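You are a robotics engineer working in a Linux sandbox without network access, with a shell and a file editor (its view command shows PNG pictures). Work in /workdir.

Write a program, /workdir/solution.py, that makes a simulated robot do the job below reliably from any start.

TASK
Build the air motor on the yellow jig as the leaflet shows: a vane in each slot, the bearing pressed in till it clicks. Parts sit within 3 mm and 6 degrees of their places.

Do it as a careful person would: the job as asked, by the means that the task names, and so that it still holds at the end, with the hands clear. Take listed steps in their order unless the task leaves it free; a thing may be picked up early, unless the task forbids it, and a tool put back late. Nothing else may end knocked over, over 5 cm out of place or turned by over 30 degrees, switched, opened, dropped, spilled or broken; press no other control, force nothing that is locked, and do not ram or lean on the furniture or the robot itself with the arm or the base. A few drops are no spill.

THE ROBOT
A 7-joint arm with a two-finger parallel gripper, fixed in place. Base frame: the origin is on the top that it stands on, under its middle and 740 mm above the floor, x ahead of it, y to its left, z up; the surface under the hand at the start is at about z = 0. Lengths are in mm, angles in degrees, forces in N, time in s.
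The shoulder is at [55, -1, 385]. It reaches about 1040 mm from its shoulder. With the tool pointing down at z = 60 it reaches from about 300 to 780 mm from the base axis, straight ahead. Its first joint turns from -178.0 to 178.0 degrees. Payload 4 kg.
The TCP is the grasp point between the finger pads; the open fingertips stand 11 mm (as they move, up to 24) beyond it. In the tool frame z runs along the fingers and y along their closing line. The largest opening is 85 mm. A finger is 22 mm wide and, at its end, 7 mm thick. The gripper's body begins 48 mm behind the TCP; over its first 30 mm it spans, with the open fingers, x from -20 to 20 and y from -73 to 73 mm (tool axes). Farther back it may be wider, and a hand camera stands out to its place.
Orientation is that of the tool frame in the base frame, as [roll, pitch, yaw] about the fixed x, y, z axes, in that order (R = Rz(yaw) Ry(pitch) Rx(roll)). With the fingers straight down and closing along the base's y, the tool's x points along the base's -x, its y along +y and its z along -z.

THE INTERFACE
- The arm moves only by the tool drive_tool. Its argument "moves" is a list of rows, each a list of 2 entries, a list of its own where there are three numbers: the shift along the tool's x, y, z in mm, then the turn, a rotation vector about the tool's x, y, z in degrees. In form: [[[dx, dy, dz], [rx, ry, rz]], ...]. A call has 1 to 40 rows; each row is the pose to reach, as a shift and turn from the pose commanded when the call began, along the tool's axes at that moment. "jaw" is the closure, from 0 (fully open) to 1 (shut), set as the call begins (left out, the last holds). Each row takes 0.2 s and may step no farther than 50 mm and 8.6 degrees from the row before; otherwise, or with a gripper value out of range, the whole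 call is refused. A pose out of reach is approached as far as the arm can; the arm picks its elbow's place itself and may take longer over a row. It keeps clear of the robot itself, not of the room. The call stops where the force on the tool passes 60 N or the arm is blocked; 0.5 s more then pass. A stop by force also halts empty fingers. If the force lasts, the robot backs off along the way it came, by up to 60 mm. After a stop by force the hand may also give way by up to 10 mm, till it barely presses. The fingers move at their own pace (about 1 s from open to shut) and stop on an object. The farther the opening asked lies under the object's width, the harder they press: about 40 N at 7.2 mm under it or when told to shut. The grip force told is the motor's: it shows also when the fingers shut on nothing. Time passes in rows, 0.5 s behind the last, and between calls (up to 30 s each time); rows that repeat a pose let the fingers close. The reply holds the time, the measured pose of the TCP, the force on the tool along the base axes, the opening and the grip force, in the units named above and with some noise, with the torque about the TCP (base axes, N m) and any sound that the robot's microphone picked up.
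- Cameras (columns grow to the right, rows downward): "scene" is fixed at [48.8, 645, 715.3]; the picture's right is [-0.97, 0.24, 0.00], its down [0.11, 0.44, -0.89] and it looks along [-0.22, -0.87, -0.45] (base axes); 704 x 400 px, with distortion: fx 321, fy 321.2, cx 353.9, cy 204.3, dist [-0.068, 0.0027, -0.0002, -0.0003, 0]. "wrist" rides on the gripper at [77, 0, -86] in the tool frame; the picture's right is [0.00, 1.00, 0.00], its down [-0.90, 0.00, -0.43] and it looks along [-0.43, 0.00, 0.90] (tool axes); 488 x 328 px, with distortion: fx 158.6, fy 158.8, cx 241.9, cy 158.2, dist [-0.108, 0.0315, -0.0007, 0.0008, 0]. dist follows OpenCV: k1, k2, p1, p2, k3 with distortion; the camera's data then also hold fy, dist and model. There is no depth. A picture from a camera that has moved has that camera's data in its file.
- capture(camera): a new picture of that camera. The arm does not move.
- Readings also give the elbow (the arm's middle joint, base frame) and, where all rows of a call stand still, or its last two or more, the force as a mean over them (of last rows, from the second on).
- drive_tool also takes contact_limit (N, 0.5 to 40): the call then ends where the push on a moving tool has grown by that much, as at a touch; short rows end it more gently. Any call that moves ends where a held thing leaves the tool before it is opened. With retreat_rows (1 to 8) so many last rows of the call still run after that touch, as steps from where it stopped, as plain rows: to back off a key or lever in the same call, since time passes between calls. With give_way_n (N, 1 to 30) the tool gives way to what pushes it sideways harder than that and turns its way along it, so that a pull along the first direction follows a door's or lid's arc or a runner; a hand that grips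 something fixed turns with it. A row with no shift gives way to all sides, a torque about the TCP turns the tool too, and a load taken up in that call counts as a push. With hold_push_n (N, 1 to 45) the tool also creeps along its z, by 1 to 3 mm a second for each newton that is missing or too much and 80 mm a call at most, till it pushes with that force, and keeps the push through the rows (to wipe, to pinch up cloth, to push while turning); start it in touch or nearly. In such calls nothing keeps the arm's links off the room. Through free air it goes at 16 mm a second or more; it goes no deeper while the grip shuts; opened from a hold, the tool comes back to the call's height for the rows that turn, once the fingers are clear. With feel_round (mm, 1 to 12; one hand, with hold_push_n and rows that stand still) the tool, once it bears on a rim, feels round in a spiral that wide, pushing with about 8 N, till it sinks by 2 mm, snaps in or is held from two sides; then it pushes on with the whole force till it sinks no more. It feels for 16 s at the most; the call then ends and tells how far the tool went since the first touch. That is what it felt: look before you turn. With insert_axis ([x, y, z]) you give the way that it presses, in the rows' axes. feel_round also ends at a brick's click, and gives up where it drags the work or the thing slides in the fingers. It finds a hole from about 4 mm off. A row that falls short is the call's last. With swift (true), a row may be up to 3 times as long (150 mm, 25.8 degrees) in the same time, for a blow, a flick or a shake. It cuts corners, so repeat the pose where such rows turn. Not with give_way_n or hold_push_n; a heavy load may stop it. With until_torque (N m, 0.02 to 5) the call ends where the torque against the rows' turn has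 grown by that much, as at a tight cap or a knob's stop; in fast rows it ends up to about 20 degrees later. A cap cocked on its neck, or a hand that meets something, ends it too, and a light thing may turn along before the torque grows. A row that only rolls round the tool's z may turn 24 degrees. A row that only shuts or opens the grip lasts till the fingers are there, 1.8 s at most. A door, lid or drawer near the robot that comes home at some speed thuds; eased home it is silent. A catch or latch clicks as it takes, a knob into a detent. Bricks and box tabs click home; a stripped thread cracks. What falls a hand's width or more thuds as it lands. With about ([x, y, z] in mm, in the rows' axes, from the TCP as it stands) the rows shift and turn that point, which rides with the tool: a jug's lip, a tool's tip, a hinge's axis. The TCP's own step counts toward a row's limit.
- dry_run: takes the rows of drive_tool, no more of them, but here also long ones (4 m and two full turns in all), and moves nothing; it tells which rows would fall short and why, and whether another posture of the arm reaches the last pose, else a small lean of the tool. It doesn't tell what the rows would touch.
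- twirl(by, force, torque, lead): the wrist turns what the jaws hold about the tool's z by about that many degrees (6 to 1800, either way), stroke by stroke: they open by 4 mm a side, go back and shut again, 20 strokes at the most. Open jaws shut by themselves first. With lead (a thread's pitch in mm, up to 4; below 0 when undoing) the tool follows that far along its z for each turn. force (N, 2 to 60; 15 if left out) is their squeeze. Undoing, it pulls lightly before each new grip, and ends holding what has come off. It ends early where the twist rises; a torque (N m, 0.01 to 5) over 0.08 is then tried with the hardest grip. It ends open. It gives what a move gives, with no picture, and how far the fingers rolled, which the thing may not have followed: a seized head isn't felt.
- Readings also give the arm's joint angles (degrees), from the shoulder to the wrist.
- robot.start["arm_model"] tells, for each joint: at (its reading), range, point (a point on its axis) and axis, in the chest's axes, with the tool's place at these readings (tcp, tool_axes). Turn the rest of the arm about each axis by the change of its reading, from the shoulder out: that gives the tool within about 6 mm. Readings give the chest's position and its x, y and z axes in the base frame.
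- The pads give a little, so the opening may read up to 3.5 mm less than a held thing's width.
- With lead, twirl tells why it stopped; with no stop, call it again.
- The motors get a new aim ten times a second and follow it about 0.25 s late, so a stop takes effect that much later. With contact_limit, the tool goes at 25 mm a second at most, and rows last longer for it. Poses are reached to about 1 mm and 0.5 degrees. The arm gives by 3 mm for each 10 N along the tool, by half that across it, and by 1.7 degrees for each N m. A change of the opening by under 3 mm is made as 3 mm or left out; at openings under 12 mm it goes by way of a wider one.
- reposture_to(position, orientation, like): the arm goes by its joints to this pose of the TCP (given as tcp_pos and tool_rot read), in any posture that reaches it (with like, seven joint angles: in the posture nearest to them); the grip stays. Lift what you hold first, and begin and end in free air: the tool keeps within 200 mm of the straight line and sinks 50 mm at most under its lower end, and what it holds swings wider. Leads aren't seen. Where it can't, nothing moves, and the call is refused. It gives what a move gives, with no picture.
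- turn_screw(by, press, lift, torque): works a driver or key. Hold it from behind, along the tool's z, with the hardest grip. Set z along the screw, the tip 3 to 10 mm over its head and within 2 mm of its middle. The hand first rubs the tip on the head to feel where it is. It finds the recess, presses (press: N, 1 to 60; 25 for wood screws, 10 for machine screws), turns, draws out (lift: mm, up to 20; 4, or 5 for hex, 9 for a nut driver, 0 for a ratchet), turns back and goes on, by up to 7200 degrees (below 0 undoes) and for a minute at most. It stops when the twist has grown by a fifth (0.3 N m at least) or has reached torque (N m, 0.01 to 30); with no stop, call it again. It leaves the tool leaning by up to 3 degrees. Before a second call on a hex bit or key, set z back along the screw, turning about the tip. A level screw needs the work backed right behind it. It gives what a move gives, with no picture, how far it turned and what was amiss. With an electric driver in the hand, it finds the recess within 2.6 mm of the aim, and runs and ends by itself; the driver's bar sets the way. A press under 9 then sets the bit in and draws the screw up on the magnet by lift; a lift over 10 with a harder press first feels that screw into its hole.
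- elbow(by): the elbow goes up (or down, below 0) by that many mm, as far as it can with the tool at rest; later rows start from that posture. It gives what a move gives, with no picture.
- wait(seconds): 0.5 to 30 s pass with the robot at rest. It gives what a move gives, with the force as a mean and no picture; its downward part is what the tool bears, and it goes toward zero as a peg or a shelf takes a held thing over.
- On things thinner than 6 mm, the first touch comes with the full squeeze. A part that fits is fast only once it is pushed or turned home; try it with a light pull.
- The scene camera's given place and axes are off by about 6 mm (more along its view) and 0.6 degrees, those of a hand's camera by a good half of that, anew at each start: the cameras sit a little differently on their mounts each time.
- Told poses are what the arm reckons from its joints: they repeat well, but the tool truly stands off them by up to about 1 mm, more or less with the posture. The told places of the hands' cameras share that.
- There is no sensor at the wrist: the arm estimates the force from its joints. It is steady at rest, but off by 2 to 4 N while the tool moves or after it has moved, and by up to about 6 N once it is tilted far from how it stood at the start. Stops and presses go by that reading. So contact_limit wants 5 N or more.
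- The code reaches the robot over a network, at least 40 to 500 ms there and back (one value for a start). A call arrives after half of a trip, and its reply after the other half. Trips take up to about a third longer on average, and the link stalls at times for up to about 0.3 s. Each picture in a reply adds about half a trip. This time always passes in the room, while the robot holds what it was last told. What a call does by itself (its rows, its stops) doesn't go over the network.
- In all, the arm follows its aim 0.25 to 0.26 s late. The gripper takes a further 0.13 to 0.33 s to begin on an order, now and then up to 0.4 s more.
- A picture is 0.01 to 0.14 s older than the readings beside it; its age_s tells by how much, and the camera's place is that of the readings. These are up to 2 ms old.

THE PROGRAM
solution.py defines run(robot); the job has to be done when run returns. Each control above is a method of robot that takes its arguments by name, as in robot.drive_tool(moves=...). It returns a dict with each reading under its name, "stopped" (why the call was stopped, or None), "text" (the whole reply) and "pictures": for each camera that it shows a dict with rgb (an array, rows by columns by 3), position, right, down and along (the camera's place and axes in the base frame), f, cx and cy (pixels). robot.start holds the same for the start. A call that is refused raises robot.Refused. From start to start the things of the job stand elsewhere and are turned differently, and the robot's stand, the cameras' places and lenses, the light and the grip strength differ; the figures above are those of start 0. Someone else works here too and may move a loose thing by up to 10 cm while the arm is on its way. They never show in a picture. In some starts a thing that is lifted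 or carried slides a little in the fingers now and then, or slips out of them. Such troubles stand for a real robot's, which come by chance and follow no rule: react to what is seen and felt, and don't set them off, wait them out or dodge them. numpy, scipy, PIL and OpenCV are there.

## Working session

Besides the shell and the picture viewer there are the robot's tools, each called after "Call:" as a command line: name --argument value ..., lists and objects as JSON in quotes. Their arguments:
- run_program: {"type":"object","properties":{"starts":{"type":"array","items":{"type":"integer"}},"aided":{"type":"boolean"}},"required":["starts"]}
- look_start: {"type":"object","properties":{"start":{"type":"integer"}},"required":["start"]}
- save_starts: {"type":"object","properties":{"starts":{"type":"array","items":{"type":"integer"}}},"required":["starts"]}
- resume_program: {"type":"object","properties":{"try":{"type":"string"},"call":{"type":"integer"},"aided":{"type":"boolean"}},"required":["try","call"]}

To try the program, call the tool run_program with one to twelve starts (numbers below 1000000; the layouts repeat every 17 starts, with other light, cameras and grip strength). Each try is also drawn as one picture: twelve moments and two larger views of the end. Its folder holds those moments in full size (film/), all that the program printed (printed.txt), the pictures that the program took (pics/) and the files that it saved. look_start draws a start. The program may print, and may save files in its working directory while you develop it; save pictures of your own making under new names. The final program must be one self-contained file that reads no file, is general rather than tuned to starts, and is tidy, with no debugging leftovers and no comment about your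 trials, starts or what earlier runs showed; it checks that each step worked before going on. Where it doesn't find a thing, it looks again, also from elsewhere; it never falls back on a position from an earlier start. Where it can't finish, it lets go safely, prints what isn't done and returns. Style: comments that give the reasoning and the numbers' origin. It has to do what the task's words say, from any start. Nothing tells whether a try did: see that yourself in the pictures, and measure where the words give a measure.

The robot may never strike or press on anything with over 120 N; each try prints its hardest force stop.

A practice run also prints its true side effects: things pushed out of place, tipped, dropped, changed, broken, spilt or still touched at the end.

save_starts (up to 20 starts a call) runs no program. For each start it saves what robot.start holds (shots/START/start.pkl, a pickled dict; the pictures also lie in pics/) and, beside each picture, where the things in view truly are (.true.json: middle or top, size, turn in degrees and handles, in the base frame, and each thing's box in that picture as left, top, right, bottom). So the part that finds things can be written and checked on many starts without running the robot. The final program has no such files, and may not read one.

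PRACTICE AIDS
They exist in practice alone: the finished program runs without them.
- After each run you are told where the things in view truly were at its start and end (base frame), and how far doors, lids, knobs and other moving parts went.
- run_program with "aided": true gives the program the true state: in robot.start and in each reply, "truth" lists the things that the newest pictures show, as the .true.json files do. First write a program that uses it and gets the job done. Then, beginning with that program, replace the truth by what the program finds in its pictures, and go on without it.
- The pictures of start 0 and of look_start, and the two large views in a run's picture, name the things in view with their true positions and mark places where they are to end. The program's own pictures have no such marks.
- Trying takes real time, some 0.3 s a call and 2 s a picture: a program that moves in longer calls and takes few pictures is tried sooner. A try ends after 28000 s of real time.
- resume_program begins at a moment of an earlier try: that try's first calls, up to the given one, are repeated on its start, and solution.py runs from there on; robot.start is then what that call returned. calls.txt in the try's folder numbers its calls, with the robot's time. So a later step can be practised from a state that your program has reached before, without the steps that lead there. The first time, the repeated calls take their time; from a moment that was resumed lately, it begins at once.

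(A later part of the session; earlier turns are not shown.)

```bash
cd /workdir && ls && wc -l src/* && cat dev/mk.sh && cat dev/hook.py && cat dev/e10.py && cat src/10_head.py src/20_view.py
```

```text
__pycache__
dev
pics
runs
shots
solution.py
src
start0
  153 src/10_head.py
  271 src/20_view.py
   94 src/30_jig.py
   62 src/35_parts.py
  168 src/36_kinds.py
   98 src/37_chart.py
  138 src/40_arm.py
   56 src/50_setup.py
  201 src/60_bench.py
  330 src/70_job.py
 1571 total
#!/bin/bash
# usage: mk.sh [experiment file]  -> solution.py with dev hooks
cd /workdir; cat src/[1-8]*.py dev/hook.py $1 > solution.py; python3 -m py_compile solution.py && echo built


# ---- dev hooks
import pickle as _pk, time as _time, sys as _sys
np.set_printoptions(suppress=True, linewidth=200, precision=1)
_N = [0]; _LOG = []
def log(*a):
    with open('log.txt', 'a') as f: print('[%d]' % _N[0], *a, file=f)
_print = print
def print(*a, **k):
    _print(*a, **k)
    if 'file' not in k: log('PRINT', *a)
_NAMES = {'rotor': 'slotted rotor', 'cylinder': 'motor cylinder', 'end plate': 'end plate', 'bearing': 'rotor bearing', 'vane': 'fibre vane'}
def truth(view, kind, pose):
    T = [t for t in view.truth or [] if t['name'] == _NAMES[kind.name]]
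    if not T: return ''
    c = pose(kind.length / 2 * UP)
    t = min(T, key=lambda t: np.linalg.norm(c - t['centre']))
    return '| true-est %s yaw %.0f tilt %s' % (t['centre'] - c, wrap(t['yaw'] - pose.yaw, kind.period), t['tilt'])
def _look(self, name=None):
    o = self.robot.capture(camera="wrist")
    picture = o["pictures"]["wrist"]
    _N[0] += 1
    if name is None:
        f = _sys._getframe(1); names = []
        while f is not None and f.f_code.co_name != 'run' and len(names) < 2:
            if not f.f_code.co_name.startswith('<'): names.append(f.f_code.co_name)
            f = f.f_back
        name = '%03d_' % _N[0] + '-'.join(names)
    o['arm'] = {k: v for k, v in self.reply.items() if k != 'pictures'}; o['mount'] = self.mount
    _pk.dump(o, open(f'snap_{name}.pkl', 'wb'))
    v = View(picture, self.pose.p, self.opening, self.mount); v.name = name; v.truth = o.get('truth')
    def meta(kind, pose):
        o['meta'] = (kind, pose.p, pose.R); _pk.dump(o, open(f'snap_{name}.pkl', 'wb'))
    v.meta = meta
    return v
Arm.look = _look
_note = Arm.note
def _note2(self, reply):
    _note(self, reply)
    if reply.get('heard'): log('  HEARD', reply['heard'], 't', reply['clock'])
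Arm.note = _note2
def st(a, tag=''):
    r = a.reply
    log(tag, 'p', a.pose.p, 'err', a.pose.p - a.aim.p, 'F', r.get('mean force', r['wrist_force']), 'w', r['gripper_width'], r['grasp_force'], 't', r['clock'], (r['stopped'] or '')[:60])
def vanes_in(views, J):
    C = J.inverse(); T = {tuple(t['centre']): t for v in views for t in v.truth or [] if t['name'] == 'fibre vane'}
    R = [t['centre'] for v in views for t in v.truth or [] if t['name'] == 'slotted rotor']
    if not R: return ''
    return '| V ' + ' '.join('%d:%.1f' % (bearing_of(C(c)) % 360, apart(c, R[0])) + ('' if abs(c[2] - 61) < 1 else '@%.0f' % c[2]) for c in sorted(T, key=lambda c: bearing_of(C(c)) % 360) if apart(c, J.p) < 40)
# drops vanes on purpose at random points of the way, to practise picking them up
import random
_carry = Fitter.carry
def _carry2(self, goal):
    a = self.arm
    if not hasattr(self, 'rng'): self.rng = random.Random(int(self.bench.jig.p[0] * 1000)); self.drops = 0
    if self.kind is VANE and self.grip.width < 5 and self.grip.opening == 14.0 and self.drops < 4 and self.rng.random() < 0.7:
        self.drops += 1
        up = a.raised(a.aim); over = a.raised(goal @ self.held.inverse()); R = [up] + rows(up, over, 5.0)
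        s = min(max(self.rng.uniform(-0.1, 1.1), 0), 1); p = R[int(s * (len(R) - 1))]
        a.travel(drawn_in(p).shifted([self.rng.uniform(-4, 4), self.rng.uniform(-4, 4), 0])); log('DROP at %.2f' % s); a.jaws(14); self.held = None
        raise Trouble('dropped on purpose')
    _carry(self, goal)
Fitter.carry = _carry2
"""Builds the air motor on the yellow jig, in the leaflet's order: rotor, cylinder,
six vanes, end plate, bearing.

Everything is found with the hand camera. Its mount is off by several millimetres,
so it is first calibrated on the jig. Parts are then measured by fitting their edges,
on the bench and again in the fingers, and each one is felt into place.
Lengths are in mm, angles in degrees, forces in N.
"""
from collections import namedtuple
from dataclasses import dataclass
from functools import lru_cache

import cv2
import numpy as np
from scipy import ndimage
from scipy.spatial.transform import Rotation

# The jig, measured by touch and from close pictures. Its x runs along the base plate,
# its y to the back of the bench; the dowel pin stands in front, on the label's side.
JIG_HALF = (65.3, 42.2)
JIG_BASE_TOP = 8.0
JIG_FLOOR = 42.0            # the grey plate that the motor stands on
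JIG_RIM_TOP, JIG_RIM_R = 47.0, 33.0
PIN_AT, PIN_TOP = 23.0, 92.0

# The parts, from close pictures. Each has its origin in the middle of its underside,
# z up and, if it has a dowel hole, that hole at y = -PIN_AT like the jig's pin.
ROTOR_R, PINION_LEN, ROTOR_FACE, ROTOR_LEN = 17.7, 22.0, 60.0, 76.0
SLOT_WIDTH, SHAFT_R = 4.0, 5.0
CYLINDER_R, CYLINDER_LEN, BORE_R, BORE_SHIFT = 27.0, 38.0, 21.0, 2.4
PLATE_R, BOSS_R, PLATE_FLANGE, PLATE_LEN = 27.0, 16.4, 7.0, 15.0
BEARING_R, BEARING_LEN = 13.0, 8.0
VANE_WIDTH, VANE_THICK, VANE_LEN = 10.0, 3.0, 38.0
VANE_PLACE = 12.7           # a vane's middle from the rotor's axis, when flush with its side
RACK_HALF, RACK_TOP, RACK_PITCH, RACK_FLOOR = (110.0, 20.0), 19.0, 36.0, 6.0
BLOCK_HALF, BLOCK_TOP = (40.0, 35.0), 29.0      # a wooden block that the job doesn't need
MOTOR_FACE = JIG_FLOOR + CYLINDER_LEN   # top of rotor body, vanes and cylinder when home
MOTOR_TOP = JIG_FLOOR - PINION_LEN + ROTOR_LEN

# The robot, from its description and its arm model.
STAND_R = 125.0             # its round foot, from pictures
JAW_SPAN = 85.0
FINGER_HALF = 11.0
CAMERA_AT = np.array([77.0, 0.0, -86.0])
CAMERA_AXES = np.array([[0.0, 1.0, 0.0], [-0.9023, 0.0, -0.431], [-0.431, 0.0, 0.9023]])
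UP = np.array([0.0, 0.0, 1.0])


class Trouble(Exception):
    """A step did not work out; the message says what was seen or felt."""


# ---------------------------------------------------------------- geometry

def turn(axis, angle):
    return Rotation.from_euler(axis, angle, degrees=True).as_matrix()


def wrap(angle, period=360.0):
    return (angle + period / 2) % period - period / 2


def towards(angle):
    """Level unit vector(s) at a compass angle about z."""
    a = np.radians(angle)
    return np.stack([np.cos(a), np.sin(a), np.zeros_like(a)], -1)


def bearing_of(vector):
    return float(np.degrees(np.arctan2(vector[1], vector[0])))


def apart(a, b):
    """Level distance between two points."""
    return float(np.hypot(a[0] - b[0], a[1] - b[1]))


class Pose:
    """A place p and axes R; `a @ b` chains poses, `a(points)` maps points."""

    def __init__(self, p=(0.0, 0.0, 0.0), R=np.eye(3)):
        self.p, self.R = np.array(p, float), R

    def __matmul__(self, other):
        return Pose(self.p + self.R @ other.p, self.R @ other.R)

    def __call__(self, points):
        return np.asarray(points, float) @ self.R.T + self.p

    def inverse(self):
        return Pose(-self.R.T @ self.p, self.R.T)

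    def shifted(self, by):
        return Pose(self.p + by, self.R)

    def at_height(self, z):
        return Pose([self.p[0], self.p[1], z], self.R)

    @property
    def yaw(self):
        return bearing_of(self.R[:, 0])


def standing(x, y, z, yaw=0.0):
    return Pose([x, y, z], turn("z", yaw))


def lying(point, along, direction, roll, pitch=0.0):
    """A part on its side, its top end pointing in that compass direction. The point is
    on its axis, `along` from its underside."""
    axes = turn("z", direction) @ turn("y", 90.0 - pitch) @ turn("z", roll)
    return Pose(point - along * axes[:, 2], axes)


def is_lying(pose):
    return pose.R[2, 2] < 0.5


def hand(p, heading, tilt=0.0):
    """The tool pointing down, its camera looking towards `heading`. A positive tilt,
    about the closing line, leans the wrist that way and brings the camera over the TCP."""
    return Pose(p, turn("z", heading) @ turn("y", tilt) @ np.diag([-1.0, 1.0, -1.0]))


def heading_and_tilt(pose):
    heading = bearing_of(pose.R[:, 1]) - 90.0
    fingers = pose.R[:, 2]
    return heading, float(np.degrees(np.arctan2(-fingers @ towards(heading), -fingers[2])))


def tip_reach(opening):
    """How far the fingertips stand beyond the TCP. They swing on 57 mm links;
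    the curve matches touches on the bench at five openings to 0.2 mm."""
    swing = np.arcsin((opening / 2 - 5.4) / 57.15)
    return 24.3 - 57.15 * (1 - np.cos(swing)) * 0.975


def hand_boxes(opening):
    """The gripper as boxes (low corner, high corner) in the tool frame."""
    half, tip = opening / 2, tip_reach(opening)
    boxes = [((-20, -40, -78), (20, 40, -48)), ((-38, -42, -110), (38, 42, -72))]
    for low, high in (((-FINGER_HALF, half, tip - 10), (FINGER_HALF, half + 7, tip)),
                      ((-FINGER_HALF, half, tip - 38), (FINGER_HALF, half + 14, tip - 10)),
                      ((-18, half, -60), (18, half + 32, tip - 36))):
        boxes.append((low, high))
        boxes.append(((low[0], -high[1], low[2]), (high[0], -low[1], high[2])))
    return boxes


def corners(low, high):
    return np.array([[x, y, z] for x in (low[0], high[0]) for y in (low[1], high[1])
                     for z in (low[2], high[2])], float)


# ---------------------------------------------------------------- pictures

def channels_of(colours):
    r, g, b = np.moveaxis(colours, -1, 0)
    return {"r": r, "b": b, "grey": (r + g + b) / 3,
            "yellow": np.minimum(r, g) - b, "red": r - g, "warm": r - b, "cool": 1.5 * b - r}


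class View:
    """A picture of the hand camera with the tool's pose at that moment."""

    def __init__(self, picture, tcp, opening, mount):
        axes = np.array([picture["right"], picture["down"], picture["along"]], float)
        # The camera's axes are told with more decimals than the tool's angles.
        self.tool = Pose(tcp, Rotation.from_matrix(axes.T @ CAMERA_AXES).as_matrix())
        self.opening = opening
        self.focal = np.array([picture["f"], picture["fy"]], float)
        self.centre = np.array([picture["cx"], picture["cy"]], float)
        self.dist = np.array(picture["dist"], float)
        self.rgb = picture["rgb"].astype(np.float32)
        self.set_mount(mount)
        # Most of what lies straight under the camera is bench. Scaling each colour to make
        # that a grey of 100 takes out the exposure and the colour cast.
        eye = self.camera().p
        grid = np.linspace(-0.8, 0.8, 40) * eye[2]
        pixels = self.project([[eye[0] + x, eye[1] + y, 0.0] for x in grid for y in grid])
        columns, rows = np.int32(pixels[self.shows(pixels)]).T
        colours = self.rgb[rows, columns]
        usual = np.abs(np.log((colours + 1) / (np.median(colours, 0) + 1))).max(1).argsort()
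        bench = np.median(colours[usual[:len(usual) // 2]], 0)
        self.colours = np.float32(self.rgb * (100.0 / np.maximum(bench, 20.0)))
        self.channels = channels_of(self.colours)

    def set_mount(self, mount):
        """Takes the mount's error (shift and turn in the tool frame) into account
        and works out which pixels the gripper hides."""
        self.mount = np.array(mount, float)
        self.clear = np.ones(self.rgb.shape[:2], np.uint8)
        self.clear[:3] = self.clear[-3:] = self.clear[:, :3] = self.clear[:, -3:] = 0
        for low, high in hand_boxes(self.opening):
            outline = self.project(self.tool(corners(low, high))).clip(-2000, 2000)
            cv2.fillConvexPoly(self.clear, cv2.convexHull(np.int32(outline.round())), 0)

    def camera(self, mount=None):
        mount = self.mount if mount is None else mount
        twist = Rotation.from_rotvec(mount[3:], degrees=True).as_matrix()
        return self.tool @ Pose(CAMERA_AT + mount[:3], twist @ CAMERA_AXES.T)

    def project(self, points, mount=None):
        camera = self.camera(mount)
        q = (np.asarray(points, float) - camera.p) @ camera.R
        # Points behind the camera are sent far outside the picture.
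        depth = np.maximum(q[..., 2], 0.2 * np.hypot(q[..., 0], q[..., 1]) + 1e-6)
        x, y = q[..., 0] / depth, q[..., 1] / depth
        k1, k2, p1, p2, k3 = self.dist
        r2 = x * x + y * y
        radial = 1 + r2 * (k1 + r2 * (k2 + r2 * k3))
        return np.stack([x * radial + 2 * p1 * x * y + p2 * (r2 + 2 * x * x),
                         y * radial + 2 * p2 * x * y + p1 * (r2 + 2 * y * y)],
                        -1) * self.focal + self.centre

    def on_level(self, pixels, z):
        """The points at height z that these pixels show."""
        matrix = np.array([[self.focal[0], 0, self.centre[0]],
                           [0, self.focal[1], self.centre[1]], [0, 0, 1]])
        flat = cv2.undistortPointsIter(np.asarray(pixels, float).reshape(-1, 1, 2), matrix,
                                       self.dist, None, None, (3, 40, 1e-8)).reshape(-1, 2)
        camera = self.camera()
        rays = np.c_[flat, np.ones(len(flat))] @ camera.R.T
        return camera.p + rays * ((z - camera.p[2]) / np.minimum(rays[:, 2], -1e-3))[:, None]

    def sample(self, channel, pixels, order=1):
        return ndimage.map_coordinates(self.channels[channel], [pixels[..., 1], pixels[..., 0]],
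                                       order=order, mode="nearest")

    def shows(self, pixels):
        return ndimage.map_coordinates(self.clear, [pixels[..., 1], pixels[..., 0]], order=0) > 0

    def values(self, channel, points):
        """The channel at these points of the room; NaN where the picture doesn't show them."""
        pixels = self.project(points)
        return np.where(self.shows(pixels), self.sample(channel, pixels), np.nan)


# An edge of a model: its points, the unit vectors across and along it, the channel it shows
# in, whether that channel rises (1) or falls (-1) across it or does either (0), and a rule
# `seen(points, across, eye)` for which points a camera at `eye` sees (all in the model's frame).
Edge = namedtuple("Edge", "points across along channel sign seen")
FEWEST_POINTS = 30      # a model that shows fewer edge points than this scores less


def always(points, across, eye):
    return np.ones(len(points), bool)


def facing(points, across, eye):
    """The edge's outside is turned to the camera."""
    return ((eye - points) * across).sum(1) > 0


def turned_away(points, across, eye):
    return ~facing(points, across, eye)


def grazing(points, across, eye):
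    """The line of sight touches a round side here, to within 3 degrees."""
    sight = (eye - points)[:, :2]
    return np.abs((sight * across[:, :2]).sum(1)) < 0.053 * np.linalg.norm(sight, axis=1)


def outline(points, across, eye):
    """Of the two faces of a box that meet at the edge, the camera sees just one."""
    return np.where(across == 0, 1.0, across * (eye - points)).prod(1) < 0


def ring(radius, z, channel, sign, seen=always, centre=(0.0, 0.0)):
    count = int(np.clip(3 * radius, 14, 60))
    across = towards(np.arange(count) * 360.0 / count)
    return Edge(radius * across + [centre[0], centre[1], z], across, np.cross(UP, across),
                channel, sign, seen)


def line(start, end, across, count, channel, sign, seen=always):
    start, end = np.array(start, float), np.array(end, float)
    along = (end - start) / np.linalg.norm(end - start)
    return Edge(np.linspace(start, end, count), np.tile(np.array(across, float), (count, 1)),
                np.tile(along, (count, 1)), channel, sign, seen)


def joined(edges):
    """Edges of the same kind as one."""
    return Edge(*(np.vstack([edge[k] for edge in edges]) for k in range(3)), *edges[0][3:])


def flank(radius, low, high, channel, sign):
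    """The two straight sides of an upright cylinder's outline."""
    return joined([line(radius * out + low * UP, radius * out + high * UP, out,
                        int((high - low) / 3) + 2, channel, sign, grazing)
                   for out in towards(np.arange(0.0, 360.0, 6.0))])


def frame(half_x, half_y, z, channel, spacing, centre=(0.0, 0.0)):
    """The sides of a level rectangle that stands out in the channel."""
    half, sides = np.array([half_x, half_y, 0.0]), []
    for out in towards(np.arange(0.0, 360.0, 90.0)):
        middle, run = [centre[0], centre[1], z] + out * half, 0.75 * np.cross(UP, out) * half
        sides.append(line(middle - run, middle + run, out,
                          int(2 * np.linalg.norm(run) / spacing) + 1, channel, -1))
    return joined(sides)


def box(half_x, half_y, height, channel, spacing):
    """The outline of an upright box that stands out in the channel."""
    half, edges = np.array([half_x, half_y, height / 2]), []
    for along in np.eye(3):
        for s, t in ((1, 1), (1, -1), (-1, 1), (-1, -1)):
            out = s * np.roll(along, 1) + t * np.roll(along, 2)
            middle, run = (UP + out) * half, 0.75 * along * half
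            edges.append(line(middle - run, middle + run, out,
                              int(2 * np.linalg.norm(run) / spacing) + 1, channel, -1, outline))
    return joined(edges)


def edge_in_view(view, edge, pose):
    """An edge's pixels, their unit normals in the picture, and which of them can be seen."""
    pixels = view.project(pose(edge.points))
    along = view.project(pose(edge.points + 0.1 * edge.along)) - pixels
    across = view.project(pose(edge.points + 0.1 * edge.across)) - pixels
    normals = along[:, ::-1] * [1, -1] / (np.linalg.norm(along, axis=1, keepdims=True) + 1e-12)
    normals *= np.where((normals * across).sum(1) < 0, -1, 1)[:, None]
    eye = pose.inverse()(view.camera().p)
    seen = (edge.seen(edge.points, edge.across, eye)
            & view.shows(pixels + 1.5 * normals) & view.shows(pixels - 1.5 * normals))
    return pixels, normals, seen


def edge_strength(view, model, pose, shifts, span=1.0):
    """How well the model's edges show when it is moved by each of the shifts: the mean
    step over 2 * span pixels. The root keeps a few very strong steps from deciding."""
    total, count = np.zeros(len(shifts)), 0
    for edge in model:
        _, normals, seen = edge_in_view(view, edge, pose)
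        pixels = view.project(pose(edge.points[seen])[None] + shifts[:, None])
        step = (view.sample(edge.channel, pixels + span * normals[seen])
                - view.sample(edge.channel, pixels - span * normals[seen]))
        step = step * edge.sign if edge.sign else np.abs(step)
        total += (np.sign(step) * np.sqrt(np.abs(step)) * view.shows(pixels)).sum(1)
        count += seen.sum()
    return total / max(count, FEWEST_POINTS)


def scan(views, model, poses, reach, step, span=1.0, axes=np.eye(3)[:2]):
    """The best of these poses, each shifted by up to `reach` along two axes, and its strength."""
    offsets = np.arange(-reach, reach + step / 2, step)
    shifts = np.array([[u, v] for u in offsets for v in offsets]) @ axes
    best, best_strength = None, -np.inf
    for pose in poses:
        strength = np.mean([edge_strength(view, model, pose, shifts, span) for view in views], 0)
        if strength.max() > best_strength:
            best, best_strength = pose.shifted(shifts[strength.argmax()]), strength.max()
    return best, float(best_strength)


def find_edges(view, model, pose, width):
    """Looks for the steepest step within `width` pixels across each visible edge point.
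    Gives the model points that found one, its place and normal, and how many were tried."""
    offsets = np.arange(-width - 0.5, width + 0.51, 0.25)
    found, tried = [], 0
    for edge in model:
        pixels, normals, seen = edge_in_view(view, edge, pose)
        points, pixels, normals = edge.points[seen], pixels[seen], normals[seen]
        tried += len(points)
        profile = view.sample(edge.channel, pixels[:, None] + offsets[:, None] * normals[:, None])
        slope = profile[:, 4:] - profile[:, :-4]       # over one pixel
        slope = slope * edge.sign if edge.sign else np.abs(slope)
        peak = slope.argmax(1)
        top = slope.max(1, keepdims=True)
        # The middle of the peak's upper half is steadier than its very top.
        near = np.abs(np.arange(slope.shape[1]) - peak[:, None]) <= 4
        weight = np.maximum(slope - 0.6 * top, 0) * near + 1e-9
        offset = (weight * offsets[2:-2]).sum(1) / weight.sum(1)
        good = (peak > 0) & (peak < slope.shape[1] - 1) & (top[:, 0] > 4.0)    # above the grain
        found.append(np.c_[points, pixels + offset[:, None] * normals, normals][good])
    found = np.vstack(found)
    return found[:, :3], found[:, 3:5], found[:, 5:], tried


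def solve(misses, start, prior, spread):
    """Robust Gauss-Newton: makes misses(x), in pixels, small while x stays within about
    `spread` of `prior`. Edges are found to about 0.3 pixel; larger misses count less."""
    x, spread = np.array(start, float), np.array(spread, float)
    for _ in range(6):
        miss = misses(x)
        slopes = np.stack([(misses(x + 0.01 * unit) - miss) / 0.01 for unit in np.eye(len(x))], 1)
        weight = 1 / (0.4 ** 2 + miss ** 2)
        x -= np.linalg.solve((slopes.T * weight) @ slopes + np.diag(spread ** -2.0),
                             (slopes.T * weight) @ miss + (x - prior) / spread ** 2)
    return x


def fit(views, model, pose_of, spread, widths=(2.5, 1.5, 1.2)):
    """Fits pose_of(x), from x = 0, to the views' edges. Gives the pose and the share of
    the visible edge points that have a step within 0.7 pixel of them."""
    x = prior = np.zeros(len(spread))
    for width in widths:
        found = [find_edges(view, model, pose_of(x), width) for view in views]

        def misses(y):
            pose = pose_of(y)
            return np.concatenate([((view.project(pose(points)) - pixels) * normals).sum(1)
                                   for view, (points, pixels, normals, _) in zip(views, found)])
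        x = solve(misses, x, prior, spread)
    tried = max(sum(f[3] for f in found), FEWEST_POINTS * len(views))
    return pose_of(x), float((np.abs(misses(x)) < 0.7).sum() / tried)


def fit_standing(views, model, pose, rise=0.01, spin=10.0, widths=(2.5, 1.5, 1.2)):
    """Fits the place and yaw of a thing that keeps its lean; `rise` and `spin` are how far
    its height and its yaw may be off."""
    return fit(views, model, lambda x: Pose(pose.p + x[:3], turn("z", x[3]) @ pose.R),
               (5.0, 5.0, rise, spin), widths)



def fit_free(views, model, pose, pivot, shift=(5.0, 5.0, 5.0), swing=(10.0, 10.0, 10.0)):
    """Fits shifts along the thing's own axes, and turns about them at the height `pivot`."""
    lever = Pose(pivot * UP)
    return fit(views, model, lambda x: pose @ lever @ Pose(
        x[:3], Rotation.from_rotvec(x[3:], degrees=True).as_matrix()) @ lever.inverse(),
        np.r_[shift, swing])
```

```bash
cd /workdir && cat src/30_jig.py src/35_parts.py src/36_kinds.py
```

```text
# ---------------------------------------------------------------- the jig

def jig_model():
    """The jig's edges, at the places where close pictures from all sides put them."""
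    def beside_cup(points, across, eye):
        seen = turned_away(points, across, eye)
        for z in (20.0, 33.0, JIG_RIM_TOP):
            sight = points + (eye - points) * (z - points[:, 2:]) / (eye[2] - points[:, 2:])
            seen &= np.hypot(sight[:, 0], sight[:, 1]) > JIG_RIM_R + 3
        return seen

    def against_bench(points, across, eye):
        behind = points + (points - eye) * (points[:, 2:] - JIG_BASE_TOP) / (eye[2] - points[:, 2:])
        return turned_away(points, across, eye) & (np.abs(behind[:, :2]) > np.add(JIG_HALF, 3)).any(1)

    a, b = JIG_HALF
    z = JIG_BASE_TOP - 2.0      # the paint ends under a 2 mm bevel
    model = []
    for channel in ("yellow", "r"):
        for s in (-1, 1):
            model.append(line((s * a, -0.9 * b, z), (s * a, 0.9 * b, z), (s, 0, 0), 12, channel, -1, beside_cup))
            model.append(line((-0.9 * a, s * b, z), (0.9 * a, s * b, z), (0, s, 0), 18, channel, -1, beside_cup))
    return model + [ring(32.9, JIG_RIM_TOP, "r", -1, against_bench),
                    ring(27.6, JIG_RIM_TOP - 1.3, "yellow", 1, facing),
                    ring(26.7, JIG_FLOOR + 1.2, "b", -1, turned_away),
                    ring(6.8, JIG_FLOOR - 0.3, "b", 1)]


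JIG = jig_model()


def blobs(mask, least):
    """The pixels (column, row) of each connected patch with at least so many of them."""
    labels, count = ndimage.label(mask, np.ones((3, 3)))
    patches = [np.argwhere(labels[box] == k + 1)[:, ::-1] + [box[1].start, box[0].start]
               for k, box in enumerate(ndimage.find_objects(labels, count))]
    return [patch for patch in patches if len(patch) >= least]


def spot_jig(view):
    """The jig's rough pose (its yaw only up to a half turn) and how well it shows.
    The leaflet's drawings of it lose, as they are darker than the paper around them."""
    best = None, 0.0
    yellow = (view.channels["yellow"] > 0.4 * view.channels["r"]) & (view.channels["r"] > 90)
    for patch in blobs(yellow & (view.clear > 0), 60):
        points = view.on_level(patch, 20.0)
        middle = points.mean(0)
        if not 40 < np.ptp(points[:, :2], axis=0).max() < 260 or apart(middle, (0, 0)) > 900:
            continue
        poses = [standing(middle[0], middle[1], 0.0, yaw) for yaw in range(0, 180, 10)]
        pose, _ = scan([view], JIG, poses, 30.0, 5.0, span=2.0)
        poses = [standing(*pose.p, pose.yaw + d) for d in (-6, -3, 0, 3, 6)]
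        best = max(best, scan([view], JIG, poses, 6.0, 1.5, span=1.5), key=lambda found: found[1])
    return best


def calibrate(views, jig):
    """Solves for the jig's pose and the camera mount's error together, from views that
    look at the jig from several sides. Gives both and the share of edge points that fit."""
    def pose_of(x):
        return standing(jig.p[0] + x[6], jig.p[1] + x[7], 0.0, jig.yaw + x[8])

    # Until the mount is known, each view needs its own fit to pick the right edges.
    poses = []
    for view in views:
        rough = [standing(jig.p[0], jig.p[1], z, jig.yaw) for z in (-8, -4, 0, 4, 8)]
        poses.append(fit_standing([view], JIG, scan([view], JIG, rough, 18.0, 1.5, 1.5)[0], rise=8.0)[0])
    x = np.r_[views[0].mount, 0.0, 0.0, 0.0]
    for width in (2.0, 1.5, 1.2):
        found = [find_edges(view, JIG, pose, width) for view, pose in zip(views, poses)]

        def misses(y):
            pose = pose_of(y)
            return np.concatenate([((view.project(pose(points), y[:6]) - pixels) * normals).sum(1)
                                   for view, (points, pixels, normals, _) in zip(views, found)])
        for _ in range(2):
            x = solve(misses, x, np.zeros(9), (6, 6, 6, 0.4, 0.4, 0.4, 30, 30, 10))
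        for view in views:
            view.set_mount(x[:6])
        poses = [pose_of(x)] * len(views)
    return pose_of(x), x[:6], float((np.abs(misses(x)) < 0.7).sum() / sum(f[3] for f in found))


def label_to_front(views, jig):
    """Settles the jig's half turn by its white label, which lies on the pin's side."""
    label = np.array([[x, y, JIG_BASE_TOP] for x in range(-18, 19, 3) for y in (-39.0, -36.5)])
    whiteness = []
    for half_turn in (0.0, 180.0):
        pose = standing(*jig.p, jig.yaw + half_turn)
        values = np.ravel([view.values("b", pose(label)) for view in views])
        # The cup hides the label in some views, so only the brighter values count.
        whiteness.append(np.nanpercentile(values, 80))
    return standing(*jig.p, jig.yaw + 180.0 * int(whiteness[1] > whiteness[0]))


# ---------------------------------------------------------------- the parts' looks

def slot_sides():
    """For both walls of each of the rotor's six slots: its way out and the way to that wall."""
    return [(out, s * np.cross(UP, out)) for out in towards(np.arange(0.0, 360.0, 60.0))
            for s in (-1, 1)]


def rotor_face_model():
    """The slots in the rotor's face and the bright end of its shaft. Seen from about 30
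    degrees off its axis, machined faces are bright and slots and bores are dark.
    In the cool channel a slot is still dark when it has its orange vane."""
    def past_shaft(points, across, eye):
        seen = np.full(len(points), eye[2] > ROTOR_LEN)
        for z in np.linspace(ROTOR_FACE, ROTOR_LEN, 5):
            sight = points + (eye - points) * (z - ROTOR_FACE) / (eye[2] - ROTOR_FACE)
            seen &= np.hypot(sight[:, 0], sight[:, 1]) > SHAFT_R + 1.0
        return seen

    walls = []
    for out, side in slot_sides():
        start = side * SLOT_WIDTH / 2 + ROTOR_FACE * UP
        walls.append(line(start + 9.0 * out, start + 16.0 * out, side, 5, "cool", 1, past_shaft))
    return [joined(walls), ring(SHAFT_R - 0.7, ROTOR_LEN, "grey", -1)]


def lying_rotor_model():
    """The slots along the rotor's side, the ends of its body and its bright shaft."""
    def in_front(points, across, eye):
        sight = (eye - points)[:, :2]
        return (sight * points[:, :2]).sum(1) > 0.5 * ROTOR_R * np.linalg.norm(sight, axis=1)

    lips = []
    for out, side in slot_sides():
        start = side * SLOT_WIDTH / 2 + out * (ROTOR_R - 0.3)
        lips.append(line(start + (PINION_LEN + 3) * UP, start + (ROTOR_FACE - 3) * UP, side,
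                         8, "grey", 1, in_front))
    return [joined(lips), flank(SHAFT_R, ROTOR_FACE + 4, ROTOR_LEN - 1, "grey", -1),
            ring(ROTOR_R, PINION_LEN, "grey", 0, in_front), ring(ROTOR_R, ROTOR_FACE, "grey", 0, in_front),
            ring(SHAFT_R - 0.3, ROTOR_LEN, "grey", 0, facing), flank(6.3, 1.0, 12.0, "grey", 0)]


def dowel_hole(z, channel):
    return ring(2.2, z, channel, 1, centre=(0.0, -PIN_AT))


ROTOR_EDGES = rotor_face_model()
LYING_ROTOR_EDGES = lying_rotor_model()
CYLINDER_EDGES = [ring(CYLINDER_R - 0.2, CYLINDER_LEN, "grey", -1),
                  ring(BORE_R, CYLINDER_LEN, "grey", 1, centre=(0.0, BORE_SHIFT)),
                  dowel_hole(CYLINDER_LEN, "grey")]
PLATE_EDGES = [ring(PLATE_R, PLATE_FLANGE, "red", -1, turned_away),
               ring(PLATE_R, PLATE_FLANGE, "r", -1, facing),
               ring(BOSS_R, PLATE_LEN, "r", -1), ring(13.35, PLATE_LEN, "r", 1),
               ring(5.0, PLATE_FLANGE, "red", 1, turned_away), dowel_hole(PLATE_FLANGE, "red")]
BEARING_EDGES = [ring(radius, BEARING_LEN, "r", sign)
                 for radius, sign in ((12.9, -1), (10.74, 1), (7.6, -1), (5.2, 1))]
VANE_EDGES = [box(VANE_WIDTH / 2, VANE_THICK / 2, VANE_LEN, "red", 1.5)]
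RACK_SLOTS = [standing((k - 2.5) * RACK_PITCH, 0.0, RACK_FLOOR, 90.0) for k in range(6)]
RACK_EDGES = [frame(*RACK_HALF, RACK_TOP, "warm", 3.0)]


# ---------------------------------------------------------------- the parts, and how to hold them

# A way to hold a part: its width there, the opening on the way to it, the height in the part
# of the fingertips' lowest corner, how much higher their edge may cross the part's axis when
# the hand leans, and the headings in the part's frame that it can be held from.
Hold = namedtuple("Hold", "width opening height slack headings")
# The same for a part on its side: how far under its axis that corner goes, and where along it.
SideHold = namedtuple("SideHold", "width opening depth height")
Grip = namedtuple("Grip", "width opening pose cost")    # pose: the tool's, in the part's frame
ALL_ROUND = range(0, 360, 15)


@dataclass(eq=False)
class Kind:
    name: str
    edges: list
    period: int         # the turn after which it fits again
    sections: tuple     # (radius, top) of the cylinders that it consists of
    home: float         # the height of its underside when it is built in
    release: float      # ... and when the fingers let go of it
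    holds: tuple        # the best one first

    @property
    def length(self):
        return self.sections[-1][1]

    def middle(self, pose):
        return pose(self.length / 2 * UP)

    def hull(self, pose):
        """Points that the part lies between."""
        if self is VANE:
            return pose(corners((-VANE_WIDTH / 2, -VANE_THICK / 2, 0), (VANE_WIDTH / 2, VANE_THICK / 2, VANE_LEN)))
        round_it = towards(np.arange(0.0, 360.0, 22.5))
        return pose(np.vstack([radius * round_it + z * UP for radius, top in self.sections for z in (0.0, top)]))


# The fingers have to end above the jig's rim (47) for the rotor and the cylinder, and above the
# plate's boss (95) for the bearing, which is therefore only started by hand.
ROTOR = Kind("rotor", ROTOR_EDGES, 60, ((ROTOR_R, ROTOR_FACE), (SHAFT_R, ROTOR_LEN)),
             JIG_FLOOR - PINION_LEN, JIG_FLOOR - PINION_LEN,
             (Hold(35.4, 56, 34, 8, ALL_ROUND), Hold(35.4, 46, 42, 4, ALL_ROUND)))
CYLINDER = Kind("cylinder", CYLINDER_EDGES, 360, ((CYLINDER_R, CYLINDER_LEN),), JIG_FLOOR, JIG_FLOOR,
                (Hold(54, 74, 14, 8, ALL_ROUND), Hold(54, 64, 22, 4, ALL_ROUND)))
PLATE = Kind("end plate", PLATE_EDGES, 360, ((PLATE_R, PLATE_FLANGE), (BOSS_R, PLATE_LEN)),
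             MOTOR_FACE, MOTOR_FACE, (Hold(32.8, 46, 8, 2, ALL_ROUND), Hold(54, 68, 1.5, 2, ALL_ROUND)))
BEARING = Kind("bearing", BEARING_EDGES, 30, ((BEARING_R, BEARING_LEN),),
               MOTOR_FACE + PLATE_FLANGE, MOTOR_FACE + PLATE_LEN - 2.5,
               (Hold(26, 40, 3, 1.5, ALL_ROUND), Hold(26, 33, 3, 1.5, ALL_ROUND)))
# A vane ends flush with the rotor, so it always drops the last of its way. Held well down by its
# edges, it is let go 9 deep in its slot, with the fingers above the shaft (96). After that drop it
# may bounce outward, so where the bore leaves it room to, it is only nipped by its faces and
# taken down till the fingertips are just above the rotor.
VANE = Kind("vane", VANE_EDGES, 180, ((VANE_WIDTH / 2, VANE_LEN),), JIG_FLOOR, MOTOR_FACE - 9,
            (Hold(VANE_WIDTH, 22, 27, 2, (90, 270)),))
VANE_NIP = 4.5
VANE_LOW_RELEASE = JIG_FLOOR + VANE_NIP + 0.8
END_FOR_END = Pose(VANE_LEN * UP, turn("x", 180.0))


def by_corner(corner, side, heading, lean, width):
    """The tool's pose that has a corner of the fingertips at this point: that towards the
    heading for side = 1, the other for side = -1."""
    axes = hand((0, 0, 0), heading, lean).R
    return Pose(corner - axes @ [-side * FINGER_HALF, 0.0, tip_reach(width)], axes)


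def upright_grips(kind):
    """The hand leans about its closing line, so that the pads stay flat on the part."""
    for rank, hold in enumerate(kind.holds):
        for lean in (0, 10, -10, 20, -20, 30, -30, 40, -40, 50):
            side, slope = np.copysign(1, lean), np.radians(abs(lean))
            out = min(FINGER_HALF * np.cos(slope), hold.slack / max(np.tan(slope), 1e-3))
            for heading in hold.headings:
                corner = side * out * towards(heading) + hold.height * UP
                yield Grip(hold.width, hold.opening, by_corner(corner, side, heading, lean, hold.width),
                           3.0 * rank + (lean / 15.0) ** 2)


def nips():
    """A vane by its faces, with the fingers so far to one side that they pass the rotor's shaft."""
    height = VANE_LEN - VANE_NIP + tip_reach(VANE_THICK)
    for side in (-1, 1):
        for heading in (0.0, 180.0):
            yield Grip(VANE_THICK, 14.0, hand([6.5 * side, 0.0, height], heading), 20.0)


def side_grips(hold, sky):
    """Grips on a lying part that has the heading `sky` of its own frame uppermost. With the hand
    leaning towards the part's top end, the turn that stands the part up leaves the hand leaning
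    the other way, still above the work."""
    for lean in (30, 45, 60, 75, 90, 105, 120):
        # Beyond the upright, the fingertips' other corner is the lower one.
        side, height = (-1, hold.height) if lean <= 90 else (1, hold.height - 2 * FINGER_HALF)
        corner = -hold.depth * towards(sky) + height * UP
        for way, heading in ((1, sky), (-1, sky + 180.0)):
            yield Grip(hold.width, hold.opening,
                       by_corner(corner, way * side, heading, way * lean, hold.width),
                       ((lean - 90) / 25.0) ** 2)


def fallen_vane_grips(pose):
    """A vane lies flat or on edge, and either end may become its top. Close beside a wall it
    is taken by its ends, with the fingers off to the open side."""
    sky = 90.0 * round(bearing_of(pose.R[2]) / 90.0)
    width, depth = (VANE_WIDTH, VANE_THICK / 2 - 0.4) if sky % 180 else (VANE_THICK, VANE_WIDTH / 2 - 1.5)
    for grip in side_grips(SideHold(width, width + 11.0, depth, VANE_LEN - 3.5), sky):
        yield grip
        yield grip._replace(pose=END_FOR_END @ standing(0, 0, 0, -2 * sky) @ grip.pose)
    flat = Pose(VANE_LEN / 2 * UP, np.c_[towards(sky + 90.0), UP, towards(sky)])
    for offset in (0.0, -5.0, 5.0, -9.0, 9.0):
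        for heading in (0.0, 180.0):
            yield Grip(VANE_LEN, VANE_LEN + 10.0, flat @ hand([offset, 0.0, tip_reach(VANE_LEN) - depth], heading),
                       3.0 + abs(offset) / 3)


def grips_on(kind, pose):
    if not is_lying(pose):
        return list(upright_grips(kind)) + (list(nips()) if kind is VANE else [])
    if kind is VANE:
        return list(fallen_vane_grips(pose))
    return list(side_grips(SideHold(35.4, 52, 12.0, 50.0), bearing_of(pose.R[2])))


# ---------------------------------------------------------------- keeping clear

# Something to keep clear of: a rectangle, grown by a radius, and all that lies under its top.
Solid = namedtuple("Solid", "pose half radius top")


def post(pose, radius, top):
    return Solid(pose, (0.0, 0.0), radius, top)


def solids_of(kind, pose):
    if is_lying(pose):
        radius = kind.sections[0][0]
        middle = standing(*kind.middle(pose), bearing_of(pose.R[:, 2]))
        return [Solid(middle, (kind.length / 2, radius), 0.0, min(radius, middle.p[2]))]
    if kind is VANE:
        return [Solid(pose, (VANE_WIDTH / 2, VANE_THICK / 2), 0.0, VANE_LEN)]
    return [post(pose, radius, top) for radius, top in kind.sections]


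def gap(points, solids):
    """The least room beside the points. Over a solid a millimetre counts as eight,
    because the fingers have to work just above the bench and the motor."""
    least = np.inf
    for solid in solids:
        local = (points - solid.pose.p) @ solid.pose.R
        beyond = np.maximum(np.abs(local[:, :2]) - solid.half, 0.0)
        least = min(least, np.maximum(np.hypot(*beyond.T) - solid.radius,
                                      8.0 * (local[:, 2] - solid.top)).min())
    return least


@lru_cache(maxsize=None)
def hand_points(*openings):
    """Points all through the hand at these openings, with its camera and the wrist."""
    camera, wrist = ((35, -45, -120), (102, 45, -64)), ((-50, -50, -340), (50, 50, -110))
    points = []
    for low, high in [camera, wrist] + [box for w in openings for box in hand_boxes(w)]:
        spacing = 4.0 + max(10.0 - high[2], 0.0) / 8      # finest at the fingertips
        lines = [np.linspace(a, b, int((b - a) / spacing) + 2) for a, b in zip(low, high)]
        points.append(np.stack(np.meshgrid(*lines), -1).reshape(-1, 3))
    return np.vstack(points)
```

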